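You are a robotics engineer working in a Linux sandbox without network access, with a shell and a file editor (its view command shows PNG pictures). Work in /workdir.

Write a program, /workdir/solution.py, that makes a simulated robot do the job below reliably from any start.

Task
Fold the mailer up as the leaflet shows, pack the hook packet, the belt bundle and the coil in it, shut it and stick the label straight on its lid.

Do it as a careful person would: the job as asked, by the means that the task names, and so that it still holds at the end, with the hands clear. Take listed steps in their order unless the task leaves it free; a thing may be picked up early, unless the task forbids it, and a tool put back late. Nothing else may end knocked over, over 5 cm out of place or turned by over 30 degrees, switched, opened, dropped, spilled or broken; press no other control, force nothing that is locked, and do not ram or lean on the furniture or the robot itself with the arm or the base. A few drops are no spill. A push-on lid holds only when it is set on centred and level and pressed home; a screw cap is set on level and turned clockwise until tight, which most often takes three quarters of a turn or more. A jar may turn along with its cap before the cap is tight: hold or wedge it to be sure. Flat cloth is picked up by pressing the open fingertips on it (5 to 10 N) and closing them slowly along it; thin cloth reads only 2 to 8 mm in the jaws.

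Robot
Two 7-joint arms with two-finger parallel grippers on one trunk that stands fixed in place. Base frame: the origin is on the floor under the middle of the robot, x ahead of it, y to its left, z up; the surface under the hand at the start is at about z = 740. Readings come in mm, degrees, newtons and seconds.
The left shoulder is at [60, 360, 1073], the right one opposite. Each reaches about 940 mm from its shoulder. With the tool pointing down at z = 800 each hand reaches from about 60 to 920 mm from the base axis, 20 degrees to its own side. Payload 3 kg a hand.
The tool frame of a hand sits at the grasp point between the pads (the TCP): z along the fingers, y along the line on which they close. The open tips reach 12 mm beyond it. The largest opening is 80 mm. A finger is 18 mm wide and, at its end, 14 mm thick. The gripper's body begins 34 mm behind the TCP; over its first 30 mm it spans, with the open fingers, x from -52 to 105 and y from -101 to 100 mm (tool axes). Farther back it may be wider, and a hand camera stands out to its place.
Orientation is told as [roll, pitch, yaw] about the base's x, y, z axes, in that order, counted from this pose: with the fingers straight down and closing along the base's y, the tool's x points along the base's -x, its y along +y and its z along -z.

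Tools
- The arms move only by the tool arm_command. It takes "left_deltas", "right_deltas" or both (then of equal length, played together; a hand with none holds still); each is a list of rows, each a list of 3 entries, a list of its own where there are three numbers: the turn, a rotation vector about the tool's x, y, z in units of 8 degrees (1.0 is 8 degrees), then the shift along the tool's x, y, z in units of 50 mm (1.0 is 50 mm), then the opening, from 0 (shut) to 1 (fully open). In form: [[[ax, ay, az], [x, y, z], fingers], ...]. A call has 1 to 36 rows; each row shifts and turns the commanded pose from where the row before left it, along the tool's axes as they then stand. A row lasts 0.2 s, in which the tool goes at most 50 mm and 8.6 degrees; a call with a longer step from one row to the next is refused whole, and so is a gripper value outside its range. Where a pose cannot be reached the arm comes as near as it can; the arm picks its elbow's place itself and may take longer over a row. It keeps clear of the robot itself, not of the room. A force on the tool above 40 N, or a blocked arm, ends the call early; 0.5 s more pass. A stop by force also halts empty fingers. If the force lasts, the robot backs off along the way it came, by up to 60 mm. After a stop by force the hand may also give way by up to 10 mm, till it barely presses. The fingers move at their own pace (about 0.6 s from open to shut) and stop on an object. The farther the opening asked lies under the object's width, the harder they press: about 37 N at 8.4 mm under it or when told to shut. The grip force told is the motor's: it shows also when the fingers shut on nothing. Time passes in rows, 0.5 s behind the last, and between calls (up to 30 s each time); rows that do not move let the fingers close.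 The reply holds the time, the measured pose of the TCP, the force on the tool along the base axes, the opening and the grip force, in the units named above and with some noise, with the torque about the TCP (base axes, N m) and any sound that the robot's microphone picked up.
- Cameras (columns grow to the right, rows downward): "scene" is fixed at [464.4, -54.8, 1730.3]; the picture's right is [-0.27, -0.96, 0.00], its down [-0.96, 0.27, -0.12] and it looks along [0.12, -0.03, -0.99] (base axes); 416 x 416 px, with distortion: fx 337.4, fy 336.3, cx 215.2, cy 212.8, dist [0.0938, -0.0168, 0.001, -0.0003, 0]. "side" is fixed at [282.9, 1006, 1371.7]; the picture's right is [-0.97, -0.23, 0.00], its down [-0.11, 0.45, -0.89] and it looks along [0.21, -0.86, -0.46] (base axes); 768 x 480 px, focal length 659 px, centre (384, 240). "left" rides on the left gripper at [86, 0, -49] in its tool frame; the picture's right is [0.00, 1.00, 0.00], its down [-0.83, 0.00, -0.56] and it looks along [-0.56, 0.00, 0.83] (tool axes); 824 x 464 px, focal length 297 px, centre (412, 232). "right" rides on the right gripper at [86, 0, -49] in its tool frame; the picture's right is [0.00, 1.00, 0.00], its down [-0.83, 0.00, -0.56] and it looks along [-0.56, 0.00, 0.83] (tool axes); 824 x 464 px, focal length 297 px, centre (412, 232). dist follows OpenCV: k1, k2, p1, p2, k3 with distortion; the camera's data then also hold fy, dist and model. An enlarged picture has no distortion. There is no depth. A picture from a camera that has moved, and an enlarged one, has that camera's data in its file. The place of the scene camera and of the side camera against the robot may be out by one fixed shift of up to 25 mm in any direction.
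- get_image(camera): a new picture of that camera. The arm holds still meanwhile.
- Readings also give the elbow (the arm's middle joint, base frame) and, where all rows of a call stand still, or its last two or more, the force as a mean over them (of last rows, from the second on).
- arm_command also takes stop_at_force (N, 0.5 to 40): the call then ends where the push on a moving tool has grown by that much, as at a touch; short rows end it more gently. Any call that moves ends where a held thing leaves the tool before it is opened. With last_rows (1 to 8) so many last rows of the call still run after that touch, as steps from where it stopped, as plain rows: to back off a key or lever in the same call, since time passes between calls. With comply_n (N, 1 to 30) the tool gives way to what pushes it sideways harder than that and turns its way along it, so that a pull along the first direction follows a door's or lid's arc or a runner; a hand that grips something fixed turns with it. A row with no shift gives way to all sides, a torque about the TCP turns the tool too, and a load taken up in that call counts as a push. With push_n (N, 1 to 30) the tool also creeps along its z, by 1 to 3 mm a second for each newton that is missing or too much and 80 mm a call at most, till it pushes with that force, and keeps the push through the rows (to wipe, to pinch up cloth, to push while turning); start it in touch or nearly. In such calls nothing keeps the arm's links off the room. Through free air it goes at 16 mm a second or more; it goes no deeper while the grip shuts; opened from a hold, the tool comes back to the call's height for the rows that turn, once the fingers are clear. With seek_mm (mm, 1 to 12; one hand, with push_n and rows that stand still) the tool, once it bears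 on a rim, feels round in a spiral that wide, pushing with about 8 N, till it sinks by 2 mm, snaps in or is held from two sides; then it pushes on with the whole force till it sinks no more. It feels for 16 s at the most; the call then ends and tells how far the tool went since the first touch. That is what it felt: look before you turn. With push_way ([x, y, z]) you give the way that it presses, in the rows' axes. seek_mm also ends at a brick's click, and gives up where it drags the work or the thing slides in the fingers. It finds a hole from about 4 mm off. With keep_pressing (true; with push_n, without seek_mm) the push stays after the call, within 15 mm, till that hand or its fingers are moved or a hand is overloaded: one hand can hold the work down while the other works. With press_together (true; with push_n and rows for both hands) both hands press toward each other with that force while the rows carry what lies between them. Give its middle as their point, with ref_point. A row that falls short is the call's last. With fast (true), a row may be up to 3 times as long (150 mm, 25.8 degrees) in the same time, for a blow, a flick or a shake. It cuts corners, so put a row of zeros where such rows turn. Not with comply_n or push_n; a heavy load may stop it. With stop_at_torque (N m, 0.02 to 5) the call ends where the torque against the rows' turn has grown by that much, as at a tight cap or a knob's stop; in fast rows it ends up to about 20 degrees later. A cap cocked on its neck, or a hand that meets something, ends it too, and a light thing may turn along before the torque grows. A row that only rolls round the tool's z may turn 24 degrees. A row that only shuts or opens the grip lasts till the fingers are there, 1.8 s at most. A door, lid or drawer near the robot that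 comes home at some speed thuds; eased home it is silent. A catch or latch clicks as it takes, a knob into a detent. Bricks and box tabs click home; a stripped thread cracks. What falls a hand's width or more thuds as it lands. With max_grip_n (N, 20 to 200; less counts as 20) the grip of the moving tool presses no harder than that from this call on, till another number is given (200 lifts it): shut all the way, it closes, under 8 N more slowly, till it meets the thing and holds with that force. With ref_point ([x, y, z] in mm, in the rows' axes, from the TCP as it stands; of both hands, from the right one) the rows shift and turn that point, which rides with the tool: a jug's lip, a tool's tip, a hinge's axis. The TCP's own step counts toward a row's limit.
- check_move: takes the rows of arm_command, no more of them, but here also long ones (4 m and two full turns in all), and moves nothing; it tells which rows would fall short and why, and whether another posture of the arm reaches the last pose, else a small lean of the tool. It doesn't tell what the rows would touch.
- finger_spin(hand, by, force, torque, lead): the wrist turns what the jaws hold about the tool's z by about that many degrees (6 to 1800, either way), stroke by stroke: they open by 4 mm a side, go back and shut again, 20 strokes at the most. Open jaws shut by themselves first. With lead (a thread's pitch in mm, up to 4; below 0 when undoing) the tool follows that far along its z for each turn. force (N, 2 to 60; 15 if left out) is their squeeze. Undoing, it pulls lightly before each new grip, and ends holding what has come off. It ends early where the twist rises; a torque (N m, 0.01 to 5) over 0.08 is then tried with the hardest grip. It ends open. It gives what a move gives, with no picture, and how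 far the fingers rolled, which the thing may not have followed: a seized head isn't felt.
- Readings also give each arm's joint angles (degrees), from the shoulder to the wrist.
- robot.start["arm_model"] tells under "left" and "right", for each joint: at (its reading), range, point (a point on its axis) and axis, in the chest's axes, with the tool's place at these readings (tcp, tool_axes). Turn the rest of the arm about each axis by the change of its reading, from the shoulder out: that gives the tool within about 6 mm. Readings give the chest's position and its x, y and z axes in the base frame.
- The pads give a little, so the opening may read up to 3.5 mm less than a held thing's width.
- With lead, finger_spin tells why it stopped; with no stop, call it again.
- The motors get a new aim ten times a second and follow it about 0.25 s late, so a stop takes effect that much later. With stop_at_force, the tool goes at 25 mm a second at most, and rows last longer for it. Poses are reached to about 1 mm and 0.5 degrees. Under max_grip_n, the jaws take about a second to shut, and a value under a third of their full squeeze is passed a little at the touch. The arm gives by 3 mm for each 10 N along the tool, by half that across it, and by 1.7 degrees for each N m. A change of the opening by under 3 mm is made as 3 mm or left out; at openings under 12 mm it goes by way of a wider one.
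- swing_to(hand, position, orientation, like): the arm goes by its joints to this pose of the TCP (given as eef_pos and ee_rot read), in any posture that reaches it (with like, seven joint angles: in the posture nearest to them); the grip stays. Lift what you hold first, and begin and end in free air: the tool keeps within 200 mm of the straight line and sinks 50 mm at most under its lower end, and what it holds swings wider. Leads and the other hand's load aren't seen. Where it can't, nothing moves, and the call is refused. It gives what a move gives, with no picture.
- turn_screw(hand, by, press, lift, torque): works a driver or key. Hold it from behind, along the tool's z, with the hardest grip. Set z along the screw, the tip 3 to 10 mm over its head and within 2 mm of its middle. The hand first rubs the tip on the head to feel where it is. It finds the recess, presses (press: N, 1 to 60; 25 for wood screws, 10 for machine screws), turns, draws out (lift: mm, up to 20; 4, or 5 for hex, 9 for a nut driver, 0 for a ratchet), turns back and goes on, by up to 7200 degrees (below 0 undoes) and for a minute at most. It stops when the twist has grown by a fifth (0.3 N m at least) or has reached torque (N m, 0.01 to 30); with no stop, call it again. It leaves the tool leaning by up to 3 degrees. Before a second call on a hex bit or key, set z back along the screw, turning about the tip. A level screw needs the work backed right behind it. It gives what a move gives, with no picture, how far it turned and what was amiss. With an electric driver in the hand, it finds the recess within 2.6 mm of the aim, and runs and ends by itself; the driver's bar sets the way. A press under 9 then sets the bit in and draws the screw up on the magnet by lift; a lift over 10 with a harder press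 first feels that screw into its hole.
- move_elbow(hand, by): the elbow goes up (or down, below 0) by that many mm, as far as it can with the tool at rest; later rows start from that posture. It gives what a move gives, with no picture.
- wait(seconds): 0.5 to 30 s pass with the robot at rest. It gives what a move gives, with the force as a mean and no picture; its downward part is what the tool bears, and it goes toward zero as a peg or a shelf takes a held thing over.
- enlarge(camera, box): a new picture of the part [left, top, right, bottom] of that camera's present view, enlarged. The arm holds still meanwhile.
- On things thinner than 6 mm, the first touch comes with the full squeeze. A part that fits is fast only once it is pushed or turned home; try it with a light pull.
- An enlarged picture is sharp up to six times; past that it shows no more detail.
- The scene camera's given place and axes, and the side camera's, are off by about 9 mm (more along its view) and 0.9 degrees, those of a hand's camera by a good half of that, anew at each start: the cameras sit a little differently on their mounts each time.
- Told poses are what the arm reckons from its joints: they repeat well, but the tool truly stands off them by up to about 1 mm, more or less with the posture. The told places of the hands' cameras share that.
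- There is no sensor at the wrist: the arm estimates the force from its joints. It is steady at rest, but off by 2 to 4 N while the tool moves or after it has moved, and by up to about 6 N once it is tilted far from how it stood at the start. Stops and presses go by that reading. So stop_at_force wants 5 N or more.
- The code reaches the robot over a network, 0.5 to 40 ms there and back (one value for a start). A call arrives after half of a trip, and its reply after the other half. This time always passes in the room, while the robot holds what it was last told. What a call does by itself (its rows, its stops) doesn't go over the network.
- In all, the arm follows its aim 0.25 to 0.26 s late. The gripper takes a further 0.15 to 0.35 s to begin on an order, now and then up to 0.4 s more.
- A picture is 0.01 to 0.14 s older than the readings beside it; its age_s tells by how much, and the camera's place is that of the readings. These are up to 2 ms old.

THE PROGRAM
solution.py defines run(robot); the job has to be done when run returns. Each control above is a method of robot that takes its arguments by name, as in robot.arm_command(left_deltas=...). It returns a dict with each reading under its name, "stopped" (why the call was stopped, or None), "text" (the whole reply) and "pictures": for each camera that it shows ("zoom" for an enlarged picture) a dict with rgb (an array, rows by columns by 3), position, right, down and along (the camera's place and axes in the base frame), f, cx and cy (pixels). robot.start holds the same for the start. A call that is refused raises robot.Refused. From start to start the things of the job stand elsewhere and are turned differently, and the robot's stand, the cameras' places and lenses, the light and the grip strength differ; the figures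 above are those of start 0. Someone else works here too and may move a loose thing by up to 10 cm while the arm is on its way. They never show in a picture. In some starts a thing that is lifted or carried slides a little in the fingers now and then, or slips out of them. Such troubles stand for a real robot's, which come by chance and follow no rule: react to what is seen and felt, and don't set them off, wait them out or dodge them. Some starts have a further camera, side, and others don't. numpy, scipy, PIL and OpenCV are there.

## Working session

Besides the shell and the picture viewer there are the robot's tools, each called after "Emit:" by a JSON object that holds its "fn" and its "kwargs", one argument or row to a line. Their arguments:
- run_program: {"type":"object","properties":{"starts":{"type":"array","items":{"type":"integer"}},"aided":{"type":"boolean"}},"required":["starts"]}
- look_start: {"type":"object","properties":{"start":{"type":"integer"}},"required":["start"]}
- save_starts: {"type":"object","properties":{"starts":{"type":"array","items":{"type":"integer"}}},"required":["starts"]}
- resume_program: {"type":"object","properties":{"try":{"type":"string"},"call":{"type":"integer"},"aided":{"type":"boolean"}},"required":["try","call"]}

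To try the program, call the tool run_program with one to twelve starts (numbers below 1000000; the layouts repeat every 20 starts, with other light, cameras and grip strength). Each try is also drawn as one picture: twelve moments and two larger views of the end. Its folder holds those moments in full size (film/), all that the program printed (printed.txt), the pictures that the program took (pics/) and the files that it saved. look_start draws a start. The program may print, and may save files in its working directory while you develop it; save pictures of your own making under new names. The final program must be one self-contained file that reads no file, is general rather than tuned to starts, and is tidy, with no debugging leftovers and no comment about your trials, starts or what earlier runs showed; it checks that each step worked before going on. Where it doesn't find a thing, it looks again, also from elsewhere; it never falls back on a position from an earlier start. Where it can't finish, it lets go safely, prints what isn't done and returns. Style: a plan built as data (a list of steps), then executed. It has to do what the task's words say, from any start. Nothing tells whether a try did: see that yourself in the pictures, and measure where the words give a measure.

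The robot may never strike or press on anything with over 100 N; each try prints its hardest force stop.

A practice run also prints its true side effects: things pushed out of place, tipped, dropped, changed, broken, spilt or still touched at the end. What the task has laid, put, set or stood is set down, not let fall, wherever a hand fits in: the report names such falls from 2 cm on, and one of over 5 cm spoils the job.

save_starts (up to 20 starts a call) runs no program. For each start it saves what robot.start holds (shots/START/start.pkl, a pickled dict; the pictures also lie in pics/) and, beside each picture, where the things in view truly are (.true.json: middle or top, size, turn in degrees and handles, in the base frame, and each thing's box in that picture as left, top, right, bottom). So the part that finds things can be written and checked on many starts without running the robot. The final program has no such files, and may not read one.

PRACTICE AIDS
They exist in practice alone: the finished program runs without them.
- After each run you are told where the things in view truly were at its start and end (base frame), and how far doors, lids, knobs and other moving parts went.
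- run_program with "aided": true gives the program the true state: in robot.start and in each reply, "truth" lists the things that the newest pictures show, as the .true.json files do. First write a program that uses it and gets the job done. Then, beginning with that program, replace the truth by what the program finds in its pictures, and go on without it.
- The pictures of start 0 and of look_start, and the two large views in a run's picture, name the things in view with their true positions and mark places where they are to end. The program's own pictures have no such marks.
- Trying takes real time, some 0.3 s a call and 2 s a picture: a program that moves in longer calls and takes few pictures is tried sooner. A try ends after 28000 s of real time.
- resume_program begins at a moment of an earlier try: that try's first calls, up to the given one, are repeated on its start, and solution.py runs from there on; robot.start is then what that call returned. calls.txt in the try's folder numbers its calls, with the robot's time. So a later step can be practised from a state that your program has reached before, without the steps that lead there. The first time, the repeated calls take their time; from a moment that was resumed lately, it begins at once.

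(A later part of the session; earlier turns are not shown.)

```bash
cd /workdir; cat src/e_steps.py src/f_plan.py
```

```text
# ---------------------------------------------------------------- front and back walls

FRONT_PINCH = Pinch("front", (36, -103), 90, 0)
WING_PINCH = Pinch(("wing", LEFT), (-129, 185), -25, -115)
FLAP_PINCH = Pinch("flap", (52, 270), -90, 0)
FRONT_HOLDS = {side: Pinch("front", (70 * side, -102), 90 + 15 * side, 90 - 75 * side) for side in HANDS}


def closing(start, end=0):
    """Openings for shutting the hand in steps, so that one finger can be kept in place meanwhile."""
    return [*np.arange(start - 10, end + 15, -10.0), end]


def lift_front(job):
    """Gets the flat front wall into the right hand.

    A finger reaches down past the overhanging edge and lifts it while the left hand backs the blank's far end;
    the hand then leans until the edge rests on that finger, and shuts."""
    arms, frame, place = job.arms, job.mailer.frame, job.flat_place

    def stop(frame, slack, z, rows=1):
        return frame.way((-106 - max(slack, 0), 222 + slack, z), tool(-90, 12, -90), 0, at=(9, 0, TIP), rows=rows)

    def lip(frame, slack, z, lean, depth, gap=OPEN, rows=1):
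        spot = (FRONT_PINCH.spot[0], -122 - slack, z)
        return finger_way(frame, NEAR, spot, tool(0, lean, -90), gap, depth, rows)

    arms.travel({LEFT: [stop(frame, 8, z) for z in (130, 6)], RIGHT: [lip(frame, 6, z, 10, 6) for z in (130, 12)]})
    arms.work({LEFT: [stop(frame, 6, -0.5, 5), stop(frame, -7.5, -0.5, 6)],
               RIGHT: [lip(frame, 5, 0, 10, 6), lip(frame, 0, 0, 10, 6)]})
    arms.work({RIGHT: [lip(frame, -1, 50, 20, 6, rows=7)]})
    job.mailer.frame = place
    arms.work({LEFT: [stop(frame, -7.5, 1), stop(place, -7.5, 1, 14)], RIGHT: [Way(), lip(place, -1, 50, 48, 6)]})
    arms.work({RIGHT: [lip(place, -1, 50, 48, 20, rows=6)]})
    arms.work({RIGHT: [lip(place, -1, 49, 48, 20, gap, 3) for gap in closing(OPEN)] + [Way(rows=4)]})
    arms.travel({LEFT: [stop(place, 15, 5), stop(place, 15, 150), place.way((-260, 120, 220), tool(-130))]})
    arms.check_grip(RIGHT)


def fold_front(job):
    """Folds the front wall well over, so that it springs back to nearly upright."""
    arms, place = job.arms, job.flat_place
    if job.mailer.angle("front") > 28:
        arms.take(RIGHT, FRONT_PINCH.way(job.mailer.frame, job.mailer.folds, 60))
    elif at_edge(job):
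        lift_front(job)
    else:
        return slide_blank(job)
    job.mailer.frame = place
    job.expect({"front": 77})
    arms.work({RIGHT: [FRONT_PINCH.way(place, {"front": angle}, rows=3) for angle in (60, 75, 90, 105, 118, 128)]})
    arms.wait(9)
    arms.work({RIGHT: [FRONT_PINCH.way(place, {"front": angle}, rows=2) for angle in (110, 95, 80)]})
    arms.leave(RIGHT, 40)


def wing_way(frame, back, lid, wing=0, gap=0, rows=3):
    return WING_PINCH.way(frame, {"back": back, "lid": lid, ("wing", LEFT): wing}, gap, rows)


def presser(frame, z, rows=1):
    """The open right hand on the flat right side of the blank."""
    return frame.way((215, 0, z), tool(0), 66, rows=rows)


def lift_wing(job):
    """The right hand tilts the blank by its front wall, so that the left hand can take the flat lid by a wing."""
    arms, frame, front = job.arms, job.flat_place, {"front": job.mailer.angle("front")}
    arms.take(RIGHT, FRONT_PINCH.way(job.mailer.frame, front, 50))
    job.mailer.frame = frame
    rolled, pitched = frame.turned(about_y(12), (175, 0, 0)), frame.turned(about_x(18), (0, -54, 0))
    arms.work({RIGHT: [FRONT_PINCH.way(frame, front), FRONT_PINCH.way(rolled, front, rows=6)]})
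    arms.take(LEFT, wing_way(rolled.moved(0, 0, -8), 0, 0, 20, OPEN, 1))
    arms.work({LEFT: [wing_way(pitched, 0, 0, 25, rows=8)], RIGHT: [FRONT_PINCH.way(pitched, front)]})
    arms.leave(RIGHT, 40, 60)
    arms.travel({RIGHT: [presser(frame, 110), presser(frame, 50)]})
    arms.work({LEFT: [wing_way(frame.moved(0, 4, 0), 30, 0, 25, rows=8)], RIGHT: [presser(frame, 6)]})


def fold_back(job):
    """Swings the lid over by its wing until the back wall takes a set, and bends the lid back meanwhile."""
    arms, start = job.arms, job.mailer.angle("back")
    if start < 30:
        lift_wing(job)
    else:
        arms.travel({RIGHT: [presser(job.mailer.frame, z) for z in (150, 10)]})
    frame = job.mailer.frame
    arms.work({RIGHT: [presser(frame, -3, 7)]})
    arms.press(RIGHT, 28)
    if start >= 30:
        arms.take(LEFT, WING_PINCH.way(frame, job.mailer.folds, 70))
    job.expect({"back": 83, "lid": -32, ("back ear", LEFT): -14, ("back ear", RIGHT): -14})
    inward = 1.0
    for stroke in ([(45, 0, 12), (60, -3), (75, -3), (90, -12)], [(110, -30)], [(122, -42)], [(131, -51)],
                   [(139, -58)], [(146, -60)], [(152, -62)]):
        ways = [wing_way(frame.moved(0, *(-inward * ray(folds[0]))), *folds) for folds in stroke if folds[0] > start]
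        arms.work({LEFT: ways})
        back = stroke[-1][0]
        strain = (frame.local(arms.pose(LEFT)[0]) - frame.local(arms.aim[LEFT][0]))[1:] @ ray(back) - 1
        if back <= 90:
            inward -= strain
        elif back < 140:
            frame = frame.moved(0, np.clip(strain / ray(back)[0], -6, 6), 0)
        elif arms.read(LEFT, "contact_force")[2] > 23:
            break
    arms.wait(9)
    arms.work({LEFT: [wing_way(frame, *folds) for folds in ((120, -42), (100, -32), (86, -24))]})
    arms.leave(LEFT, 30, 60)
    arms.travel({RIGHT: [presser(frame, 140)]})


# ---------------------------------------------------------------- ears and side walls

def hold_front(job, side):
    """Takes the front wall, stands it upright at the work place and presses it down; gives the hand's pose."""
    arms, hold, upright = job.arms, FRONT_HOLDS[side], {"front": 90}
    arms.take(side, hold.way(job.mailer.frame, job.mailer.folds, 50))
    arms.work({side: [hold.way(job.mailer.frame, upright, rows=2), hold.way(job.place, upright, rows=2)]})
    job.mailer.frame = job.place
    job.doubts.update(dict.fromkeys(("front", "back", "lid"), 6.0))
    return arms.bear_down(side)


def hook(frame, side, u, v, z, gap=70, rows=1):
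    """The hand reaching in from one side, leaning far out; its far finger is at v."""
    return finger_way(frame, FAR, (side * u, v, z), tool(90 + 90 * side, 50, 90 - 90 * side), gap, rows=rows)


def nudge_back(job, side):
    """Draws a back wall that leans outward upright again by the lid's wing."""
    arms, frame = job.arms, job.place
    if job.mailer.angle("back") < 81:
        behind = panel_point("lid", (0, 170, 0), job.mailer.folds)[1] + 30
        above = hook(frame, side, 200, 20, 170)
        arms.travel({side: [above, hook(frame, side, 200, behind, 110), hook(frame, side, 139, behind, 103)]})
        arms.work({side: [hook(frame, side, 139, 90, 103, rows=3), hook(frame, side, 139, 62, 103, rows=4)]})
        arms.travel({side: [hook(frame, side, 139, 110, 103), hook(frame, side, 200, 110, 120), above]})
        job.expect({"back": 84}, 6.0)


def hook_back_ear(job, side):
    """Brings a back ear out from under the lid's wing."""
    arms, frame = job.arms, job.place
    arms.travel({side: [hook(frame, side, u, 95, z) for u, z in ((200, 110), (185, 40), (133, 20))]})
    arms.work({side: [hook(frame, side, u, v, 20, gap, 3) for u, v, gap in ((133, 56, 70), (127, 38, 50), (116, 24, 30))]
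               + [Way(rows=5)]})
    arms.travel({side: [hook(frame, side, *place, 30) for place in ((135, 45, 20), (185, 45, 60), (200, 30, 120))]})


def push_ear(job, side, end, wall):
    """Sweeps an ear far over with the shut fingers, so that it springs back to square."""
    arms, frame = job.arms, job.place
    ear = ("back ear" if end == FAR else "front ear", side)

    def way(angle, out=0, up=0, rows=1):
        lean = np.interp(angle, [-25, 0, 45, 110], [38, 33, 20, 5]) if end == FAR else 0
        height = np.interp(angle, [30, 110], [40, 35]) if end == FAR else 36
        radius = np.interp(angle, [0, 60, 90, 120], [37, 33, 35, 31])
        axes = about_y(side * np.interp(angle, [60, 120], [0, 4])) @ tool(-90, lean, -90)
        touch = panel_point(ear, (side * (100 + radius), end * (54 + height), -CARD / 2),
                            {"front": wall, "back": wall, ear: angle})
        corner = (end * np.interp(angle, [75, 105], [9, -9]), -side * np.sign(axes[0, 1]) * 14, TIP)
        return frame.way(touch + [side * out, 0, up], axes, 0, at=corner, rows=rows)

    first, last = (15, 154) if end == FAR else (-16, 158)
    job.expect({ear: 90})
    arms.travel({side: [way(first, 30, 70), way(first, 25)]})
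    arms.work({side: [way(angle, rows=2) for angle in (first, 30, 60, 80, 100, 120, 140, last)]})
    arms.wait(6)
    arms.travel({side: [way(130), way(105), way(105, 45), way(105, 70, 80)]})


def fold_ears(job, side):
    hold_front(job, -side)
    nudge_back(job, side)
    if job.mailer.angle(("front ear", side)) < 75:
        push_ear(job, side, NEAR, 90)
    if job.mailer.angle(("back ear", side)) < 30:
        hook_back_ear(job, side)
    if job.mailer.angle(("back ear", side)) < 75:
        push_ear(job, side, FAR, 79)
    job.arms.leave(-side)


def leading(frame, side, u, z, lean=0, gap=70, rows=3):
    """The hand across a side of the mailer; the place is that of the outer corner of its inner finger."""
    axes = about_y(side * lean) @ tool(-90)
    return frame.way((side * u, -3, z), axes, gap, at=(0, -side * np.sign(axes[0, 1]) * (gap / 2 + 14), TIP), rows=rows)


def fold_side(job, side):
    """Rolls a side over the ears: one finger lifts and pushes it in, the hand squeezes it and the palm locks it."""
    arms, frame = job.arms, job.place
    held = hold_front(job, -side)
    nudge_back(job, side)
    arms.travel({side: [leading(frame, side, 270, 130, 20, rows=1)]})
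    arms.work({-side: [frame.carrying(held, frame.turned(about_y(-12 * side), (-155 * side, 0, 0)), 6)]})
    arms.travel({side: [leading(frame, side, 262, 60, 20, rows=1)]})
    arms.work({side: [leading(frame, side, 231, 60, 20)]})
    arms.work({side: [leading(frame, side, 211, 63, 20)], -side: [replace(held, rows=8)]})
    arms.bear_down(-side)
    job.expect({(panel, side): 90 for panel in ("outer", "top", "inner")})
    arms.work({side: [leading(frame, side, *place) for place in (
        (188, 88, 18), (158, 106, 13), (125, 116, 8), (98, 118, 4), (72, 110), (54, 90), (48, 70), (48, 55))]})
    for u, z, gap in ((48, 42, 55), (56, 33, 42), (70, 29, 24)):
        arms.send({side: [leading(frame, side, u, z, gap=gap), Way(rows=2)]})
    arms.send({-side: [replace(held, gap=20, rows=4)]})
    for z, gap in ((31, 7), (20, 7), (13, 7), (13, 20)):
        arms.send({side: [frame.way((side * 99.7, -3, z), tool(-90), gap, rows=5), Way(rows=2)]})
    arms.travel({side: [frame.way((side * 99.7, -3, 120), tool(-90))], -side: [held.back(70)]})


# ---------------------------------------------------------------- the lid

def hold_side(job):
    """The left hand takes the left wall, squares the mailer at the work place and presses it down."""
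    def way(frame, gap, rows=1):
        return frame.way((-99.7, -27, 54), tool(-90, 32, -90), gap, rows=rows)

    job.arms.take(LEFT, way(job.mailer.frame, 40))
    job.arms.work({LEFT: [way(job.place, 0, 2)]})
    job.mailer.frame = job.place
    job.doubts["lid"] = 10.0
    job.arms.bear_down(LEFT, 6.5)


def fold_wing(job, side):
    """Pushes a wing forward from behind, then squeezes it against the lid so that it springs back to square."""
    arms = job.arms
    if side == LEFT:
        hold_front(job, RIGHT)
    else:
        hold_side(job)
    lid = Mailer(job.place, {"back": 90, "lid": min(job.mailer.angle("lid"), -22)}).slab("lid")

    def way(u, ahead, gap, slant=70, v=184, rows=4):
        """The leading finger's outer face stands `ahead` of the lid; the fingers slant inward from along the lid."""
        axes = edgewise(-90 - side * slant, -90 + side * (90 - slant))
        return lid.way((side * u, v, CARD / 2 + ahead - 14 - gap / 2), axes, gap, rows=rows)

    above = job.place.way((side * 190, 60, 250), tool(90 - 90 * side), 0)
    job.expect({("wing", side): 93, "lid": -16})
    arms.travel({side: [above, way(155, -22, 0, 30, 250, 1), way(140, -22, 0, 35, rows=1)]})
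    arms.work({side: [way(*place) for place in ((138, 20, 0, 35), (128, 48, 0, 40), (110, 60, 0, 50), (100, 58, 50, 60),
                                                (80, 54, 46), (66, 50, 40), (62, 34, 17))]})
    arms.wait(6)
    arms.work({side: [way(62, 55, 50)]})
    arms.travel({side: [way(105, 70, 70, 60, rows=1), way(135, 70, 70, 35, 240, 1), replace(above, gap=70)]})
    arms.leave(-side)


def fold_flap(job):
    arms, frame = job.arms, job.place

    def way(lid, flap, gap=0, rows=3):
        return FLAP_PINCH.way(frame, {"back": 90, "lid": lid, "flap": flap}, gap, rows)

    hold_side(job)
    arms.travel({RIGHT: [frame.way((120, 100, 290), tool(0), 70)]})
    arms.take(RIGHT, FLAP_PINCH.way(frame, job.mailer.folds, 70))
    job.expect({"flap": 43, "lid": -15})
    arms.work({RIGHT: [way(-42, 35), way(-45, 70), way(-45, 100)]})
    arms.wait(3)
    arms.work({RIGHT: [way(-38, 58)]})
    arms.leave(RIGHT, 30, 50)
    arms.leave(LEFT)


def shut_lid(job):
    """Takes lid and flap in the open fork of the fingers, leads the flap in behind the front wall and presses home."""
    arms, frame = job.arms, job.place

    def fork(lid, flap, gap, lean, off=0, rows=3):
        spot = panel_point("flap", (52, 263, -CARD / 2 - off), {"back": 90, "lid": lid, "flap": flap})
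        return finger_way(frame, NEAR, spot, tool(0, lean, -90), gap, rows=rows)

    def heel(lid, gap, lean, rows=3):
        spot = panel_point("lid", (52, 193, -CARD / 2), {"back": 90, "lid": lid})
        return finger_way(frame, FAR, spot, tool(0, lean, -90), gap, rows=rows)

    hold_side(job)
    arms.travel({RIGHT: [frame.way((52, 130, 290), tool(0, -20, -90), 55), fork(-38, 55, 55, -32, 30, 1)]})
    arms.work({RIGHT: [fork(lid, flap, 55, -32) for lid, flap in ((-33, 57), (-22, 70), (-12, 88), (-5, 105), (-2, 120))]
               + [fork(-2, 120, 38, -32, rows=4)]})
    arms.leave(LEFT, 40, 60)
    arms.travel({LEFT: [frame.way((-260, -100, 220), tool(-110))]})
    job.expect({"lid": 92, "flap": 88})
    arms.work({RIGHT: [fork(lid, 120, 38, lid - 30) for lid in (15, 30, 42, 49, 54, 60, 66)]})
    arms.work({RIGHT: [heel(66, 48, 24, 4), heel(69, 78, 8, 4)]})
    arms.work({RIGHT: [heel(lid, 78, 0) for lid in (78, 86, 92, 95)]})
    arms.wait(10)
    arms.travel({RIGHT: [Way(arms.aim[RIGHT][0] + 90 * UP)]})


# ---------------------------------------------------------------- the label

LABEL_PLACE = 20.0   # right of the middle of the lid, as on the leaflet


def peel_label(job):
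    """Bends the label's free end up with one finger, pinches it and peels it off the feeder."""
    arms, eyes = job.arms, job.eyes
    job.label = label = eyes.label(job.views({RIGHT: lookout(job.label, (0, 0, 0), 0, 30, 200)}), job.edge)
    if not label:
        raise Failed("there is no label on the feeder")

    def way(v, z, gap=40, rows=2):
        return finger_way(label, NEAR, (0, v, z), tool(0, 22, -90), gap, 14, rows)

    arms.travel({RIGHT: [way(-70, 100), way(-54, 0)]})
    arms.work({RIGHT: [way(*((PEEL_BAR, 0) + 22.5 * ray(180 - angle))) for angle in (0, 20, 40, 60)]
               + [way(-28, 25, gap) for gap in (40, 30, 20, 10, 0)] + [Way(rows=3)]})
    arms.work({RIGHT: [way(-15, 45, 0, 4), way(-5, 70, 0, 4), way(-10, 130, 0, 6)]})


def lay_label(job):
    """Rolls the hanging label out on the lid from its far end, holds it down to free the finger, and dabs it on."""
    arms, lid = job.arms, job.mailer.frame.moved(LABEL_PLACE, 0, BOX_HEIGHT)

    def way(finger, v, z, lean, gap=0, rows=3):
        return finger_way(lid, finger, (0, v, z), tool(0, lean, -90), gap, rows=rows)

    arms.travel({RIGHT: [way(NEAR, -5, 110, 45, rows=1)]})
    arms.work({RIGHT: [way(NEAR, *place) for place in ((-5, 60, 45), (-9, 53, 45), (-14, 47, 45), (-18, 40, 45),
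                                                      (-21.7, 29, 45), (-22.5, 20, 30), (-23.4, 14, 12), (-24, 10, -6))]})
    arms.send({RIGHT: [way(NEAR, -24, 10, -6, gap, 2) for gap in (8, 16, 24)] + [Way(rows=2)]})
    arms.work({RIGHT: [way(FAR, 0, z, -6, 24, 4) for z in (1, -4)]})
    arms.work({RIGHT: [way(FAR, 0, -4, -6, gap, 2) for gap in range(28, 68, 4)]})
    arms.travel({RIGHT: [way(FAR, 0, 45, -6, 64, 1)]})
    for v in (-32, -11, 13, 35):
        above, down = (lid.way((0, v, z), tool(-90), 20, rows=rows) for z, rows in ((8, 2), (-4, 6)))
        arms.work({RIGHT: [above, down, above]})
    arms.travel({RIGHT: [lid.way((0, 0, 100), tool(-90), OPEN)]})


def stick_label(job):
    peel_label(job)
    lay_label(job)
    job.labelled = True


# ---------------------------------------------------------------- the plan

@dataclass
class Step:
    """Something to do, the check that it is done, and how often to try."""
    name: str
    act: Callable
    done: Callable
    tries: int = 3


def folded_to(least, *creases):
    return lambda job: all(job.mailer.angle(crease) >= least for crease in creases)


PLAN = [
    Step("find everything", survey, lambda job: job.spot is not None, tries=2),
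    Step("move the loose things aside", clear_the_way, way_is_clear, tries=5),
    Step("slide the blank to the bench's edge", slide_blank, at_edge, tries=6),
    Step("fold the front wall up", fold_front, folded_to(65, "front"), tries=6),
    Step("fold the back wall up", fold_back, folded_to(72, "back")),
    *[Step(f"fold the {HANDS[side]} ears in", partial(fold_ears, side=side),
           folded_to(75, ("front ear", side), ("back ear", side))) for side in (LEFT, RIGHT)],
    *[Step(f"roll and lock the {HANDS[side]} wall", partial(fold_side, side=side),
           folded_to(82, ("outer", side))) for side in (RIGHT, LEFT)],
    *[Step(f"pack the {item.name}", partial(pack, item=item),
           lambda job, item=item: item in job.packed, tries=4) for item in ITEMS],
    *[Step(f"fold the {HANDS[side]} wing in", partial(fold_wing, side=side),
           folded_to(84, ("wing", side))) for side in (LEFT, RIGHT)],
    Step("fold the tuck flap", fold_flap, folded_to(32, "flap")),
    Step("shut the lid", shut_lid, folded_to(85, "lid")),
    Step("stick the label on", stick_label, lambda job: job.labelled, tries=2),
]


def carry_out(job, step):
    """Acts and looks until the step's check holds; raises Failed if it never does."""
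    for _ in range(step.tries):
        if step.done(job):
            return
        try:
            step.act(job)
        except (Failed, job.arms.robot.Refused) as reason:
            print(f"Trouble at '{step.name}': {reason}")
            job.let_go()
        if job.mailer:
            job.look()
    if not step.done(job):
        raise Failed("the check does not hold")


def run(robot):
    job = Job(robot)
    for index, step in enumerate(PLAN):
        try:
            carry_out(job, step)
        except (Failed, robot.Refused) as reason:
            job.let_go()
            print(f"Gave up ({reason}). Not done: {'; '.join(rest.name for rest in PLAN[index:])}.")
            return
    print("The mailer is folded, packed, shut and labelled.")
```

```bash
cd /workdir; cat dev/harness.py dev/dev.sh dev/off.sh dev/vis.py dev/tile.py
```

```text
# ================================================================ dev harness
import pickle, os, sys, time, inspect, traceback
NAMES={'front':'mailer front wall','back':'mailer back wall','lid':'mailer lid','flap':'mailer tuck flap'}
for _s,_n in HANDS.items():
    for _k,_v in (('wing','lid wing'),('front ear','front ear'),('back ear','back ear'),('outer','outer wall'),('top','wall top'),('inner','inner wall')): NAMES[_k,_s]='mailer %s %s'%(_n,_v)
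def short(k): return k[:2] if isinstance(k,str) else 'LR'[k[1]>0]+''.join(w[0] for w in k[0].split())
LOG=None
def log(*a): print(*a,file=LOG,flush=True)
def tfolds(R,age=1e9): return {k:R.truth[n]['now'] for k,n in NAMES.items() if n in R.truth and R.last['time']-R.truth[n]['at']<=age}
def ftext(f): return ' '.join('%s=%.0f'%(short(k),v) for k,v in f.items() if abs(v)>1.5)
def where():
    fs=[f for f in inspect.stack(0)[2:] if f.function not in('call','send','work','travel','note','picture','view','run','carry_out','<listcomp>','<dictcomp>','keep','_run_code','_run_module_code','run_path','<module>','_run_module_as_main','dev_run','<lambda>')]
    return '/'.join('%s:%d'%(f.function,f.lineno) if i==0 else f.function for i,f in enumerate(fs[:2]))
class Rec:
    def __init__(self,robot,first=0):
        self.r=robot; self.start=robot.start; self.Refused=robot.Refused; self.n=first; self.tag='start'; self.truth={}; self.last=dict(robot.start); self.keep(robot.start); self.job=None; self.FAKE=hasattr(robot,'FAKE') and robot.FAKE is True
    def keep(self,reply):
        self.last.update(reply)
        for t in reply.get('truth') or []: self.truth[t['name']]=dict(t,at=self.last['time'])
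    def __getattr__(self,name):
        f=getattr(self.r,name)
        def call(**k):
            self.n+=1; reply=f(**k); self.keep(reply); w=where()
            if self.FAKE: self.r.mark(w,self.tag); return reply
            if name in('get_image','enlarge'):
                os.makedirs('v',exist_ok=True); j=self.job
                pickle.dump(dict(pic=list(reply['pictures'].values())[0],camera=k['camera'],tag=self.tag,where=w,truth=dict(self.truth),last={k:v for k,v in self.last.items() if k not in('pictures','arm_model','truth')},
                    state=None if j is None else dict(mount=j.eyes.mount,cast=j.eyes.cast,bench=j.eyes.bench,doubts=dict(j.doubts),folds=j.mailer and dict(j.mailer.folds),frame=j.mailer and [*j.mailer.frame.origin,j.mailer.frame.yaw])),open('v/%04d.pkl'%self.n,'wb'))
            elif name!='check_move':
                o='%3d %5.1f %s'%(self.n,self.last['time'],w)
                for s,h in HANDS.items():
                    if h+'_deltas' in k or k.get('hand')==h or abs(np.array(reply[h+'_contact_force'])).max()>6:
                        o+=' %s%s w%.1f'%('LR'[s>0],str(np.round(reply[h+'_contact_force']).astype(int).tolist()).replace(' ',''),reply[h+'_width'])
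                        if self.job and self.job.arms.miss(s)>3.5 and name=='arm_command': o+=' m%.0f'%self.job.arms.miss(s)
                m=self.truth.get('mailer')
                if m and m['at']==self.last['time']: o+=' >%d,%d,%d y%.0f t%d'%(*m['centre'],m['yaw'],m['tilt'])
                ch={k_:v for k_,v in tfolds(self,0).items() if abs(v-self.seen.get(k_,0))>1.9}; self.seen.update(ch)
                log(o,' '.join('%s=%.0f'%(short(k_),v) for k_,v in ch.items()),*[l[:150] for l in reply['text'].split('\n') if not l.startswith(('left_','right_','left j','right j','chest','time','stops'))])
            return reply
        return call
    seen={}
def joints(a): log('   J',[a.read(s,'joint angles').round().astype(int).tolist() for s in HANDS])
def dev_run(robot,first=0,last=99,state=None,truth_folds=True,truth_pose=False,after=None):
    global LOG
    LOG=open('log.txt','w'); t0=time.time(); saved=state and pickle.load(open('/workdir/runs/'+state,'rb'))
    R=Rec(robot,saved['n'] if saved else 0); job=R.job=Job(R)
    if saved:
        thaw=lambda v: Frame(v[1],v[2]) if isinstance(v,tuple) and v[:1]==('F',) else v
        for k,v in saved['job'].items(): setattr(job,k,thaw(v))
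        job.mailer=Mailer(thaw(saved['frame']),saved['folds']); job.items={i:thaw(saved['items'][i.name]) for i in ITEMS}; job.packed={i for i in ITEMS if i.name in saved['packed']}
        job.eyes.mount,job.eyes.cast,job.eyes.bench=saved['eyes']; R.truth={**saved['truth'],**R.truth}; first=saved['next']
    find=Job.find_mailer
    def find_mailer(job,views):
        guess=dict(job.mailer.folds); doubts=dict(job.doubts); t=time.time()
        fit=job.eyes.mailer
        shares=[]
        def spy(*a,**k): r=fit(*a,**k); shares.append(round(float(r[1]),2)); return r
        job.eyes.mailer=spy; ok=find(job,views); del job.eyes.mailer
        m=R.truth.get('mailer'); F=job.mailer.frame; tf=tfolds(R)
        log('LOOK',ok,shares,'%.1fs'%(time.time()-t),'at',np.round([*F.origin[:2],F.yaw],1).tolist(),*(['off',np.round([*(F.origin[:2]-m['centre'][:2]),wrap(F.yaw-m['yaw'])],1).tolist(),'tilt',m['tilt'],'|',' '.join('%s %.0f/%s'%(short(k),job.mailer.angle(k),'%.0f'%tf[k] if k in tf and R.truth[NAMES[k]]['at']>R.last['time']-6 else '?') for k in doubts),'| true',ftext(tf)] if m else [ftext(job.mailer.folds)]))
        joints(job.arms)
        if m and truth_folds:
            job.mailer.folds={**guess,**tfolds(R,6)}; job.doubts={}
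            if truth_pose or not ok or norm(F.origin[:2]-m['centre'][:2])>5: job.mailer.frame=job.eyes.level(*m['centre'][:2],m['yaw']); log('  pose from truth')
            return True
        return ok
    if R.FAKE: robot.patch(globals(),job)
    else: Job.find_mailer=find_mailer
    import builtins
    globals()['print']=lambda *a,**k: builtins.print(*a,**k) if 'file' in k else (builtins.print(*a,**k),log('!!',*a))
    try:
        for index,step in enumerate(PLAN):
            if not first<=index<=last: continue
            R.tag=step.name; log('== %d %s'%(index,step.name)); carry_out(job,step)
            if index==0:
                log('edge',job.edge,'back',job.back,'spot',job.spot,'mount',{s:np.round(m,1).tolist() for s,m in job.eyes.mount.items()})
                for n,F in [(i.name,f) for i,f in job.items.items()]+[('label',job.label)]:
                    if n in R.truth: log('  ',n,np.round([*(F.origin[:2]-R.truth[n]['centre'][:2]),wrap(F.yaw-R.truth[n]['yaw'],180)],1).tolist())
            for i in ITEMS+[None]:
                n=i.name if i else 'label'
                if n in R.truth and (step.name.startswith(('pack the '+n,'move the')) and i or 'label' in step.name and not i): log('  ',n,R.truth[n]['centre'],R.truth[n]['yaw'],R.truth[n]['tilt'],'believed',(job.items[i].origin.round() if i else ''))
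            if index==2: log('bench',job.eyes.bench)
            freeze=lambda v: ('F',v.origin,v.axes) if isinstance(v,Frame) else v
            pickle.dump(dict(n=R.n,next=index+1,job={k:freeze(v) for k,v in vars(job).items() if k not in('arms','eyes','mailer','items','packed')},frame=freeze(job.mailer.frame),folds=job.mailer.folds,items={i.name:freeze(f) for i,f in job.items.items()},packed=[i.name for i in job.packed],eyes=(job.eyes.mount,job.eyes.cast,job.eyes.bench),truth=R.truth),open('s%d.pkl'%index,'wb'))
            log('-- saved s%d at call %d, real %.0f s'%(index,R.n,time.time()-t0))
        if after: after(job,R)
        print('ok to step',min(last,len(PLAN)-1))
    except (Failed,robot.Refused) as f:
        print('GAVE UP at',R.tag,':',f); job.let_go()
    except Exception:
        log(traceback.format_exc()); raise
#!/bin/bash
# usage: dev/dev.sh 'args for dev_run' [extra file]
cd /workdir; { cat src/*.py dev/harness.py $2; echo "def run(robot): dev_run(robot,$1)"; } > solution.py; python3 -m py_compile solution.py
#!/bin/bash
cd /workdir; cat src/a_motion.py src/b_model.py dev/coll.py "$@" - > /tmp/off.py; python3 /tmp/off.py
import pickle,glob,time
from PIL import Image
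class FA(Arms):
    def __init__(s): s.last={}
    def picture(s,camera,box=None): return s.pic
def loadview(E,f):
    d=pickle.load(open(f,'rb')); E.arms.last=d['last']; E.arms.pic=d['pic']; v=E.view(-1 if d['camera']=='left' else 1); v.truth=d['truth']; v.raw=d['pic']['rgb']; return v
def draw(v,body,slabs,im=None,k=2):
    im=cv2.resize(v.raw,None,fx=k,fy=k,interpolation=cv2.INTER_CUBIC) if im is None else im
    for p in silhouette(v,body,slabs)[1]: cv2.circle(im,tuple(np.round((p+.5)*k-.5).astype(int).tolist()),1,(255,0,255),-1)
    return im
def off(F,t,period=360): return np.round([*(F.origin[:2]-t['centre'][:2]),wrap(F.yaw-t['yaw'],period)],1).tolist() if F else None
import sys,glob,numpy as np
from PIL import Image
# tile.py cols width names... (names inside the newest run, or paths)
import os
run=os.environ.get('RUN') or sorted(glob.glob('/workdir/runs/*'),key=os.path.getmtime)[-1]
cols=int(sys.argv[1]); w=int(sys.argv[2]); fs=[]
for n in sys.argv[3:]:
    fs+= sorted(glob.glob(n)) if n.startswith('/') else sorted(glob.glob(f'{run}/{n}.png'))
from PIL import ImageDraw
ims=[]
for f in fs:
    i=Image.open(f).convert('RGB'); i=i.resize((w,int(i.height*w/i.width)),Image.LANCZOS); ImageDraw.Draw(i).text((3,3),os.path.basename(f)[:-4],fill=(255,0,0)); ims.append(i)
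rows=[ims[i:i+cols] for i in range(0,len(ims),cols)]
H=[max(i.height for i in r) for r in rows]
o=Image.new('RGB',(cols*w,sum(H)))
for k,r in enumerate(rows):
    for j,i in enumerate(r): o.paste(i,(j*w,sum(H[:k])))
o.save('/workdir/dev/t.png'); print(run,len(fs),o.size)
```

```bash
cd /workdir; dev/dev.sh 'last=4'; python3 dev/fake.py 0 | tail -5
```

```text
ok to step 4
0 robot time 176 spot (np.int64(480), 30)
```

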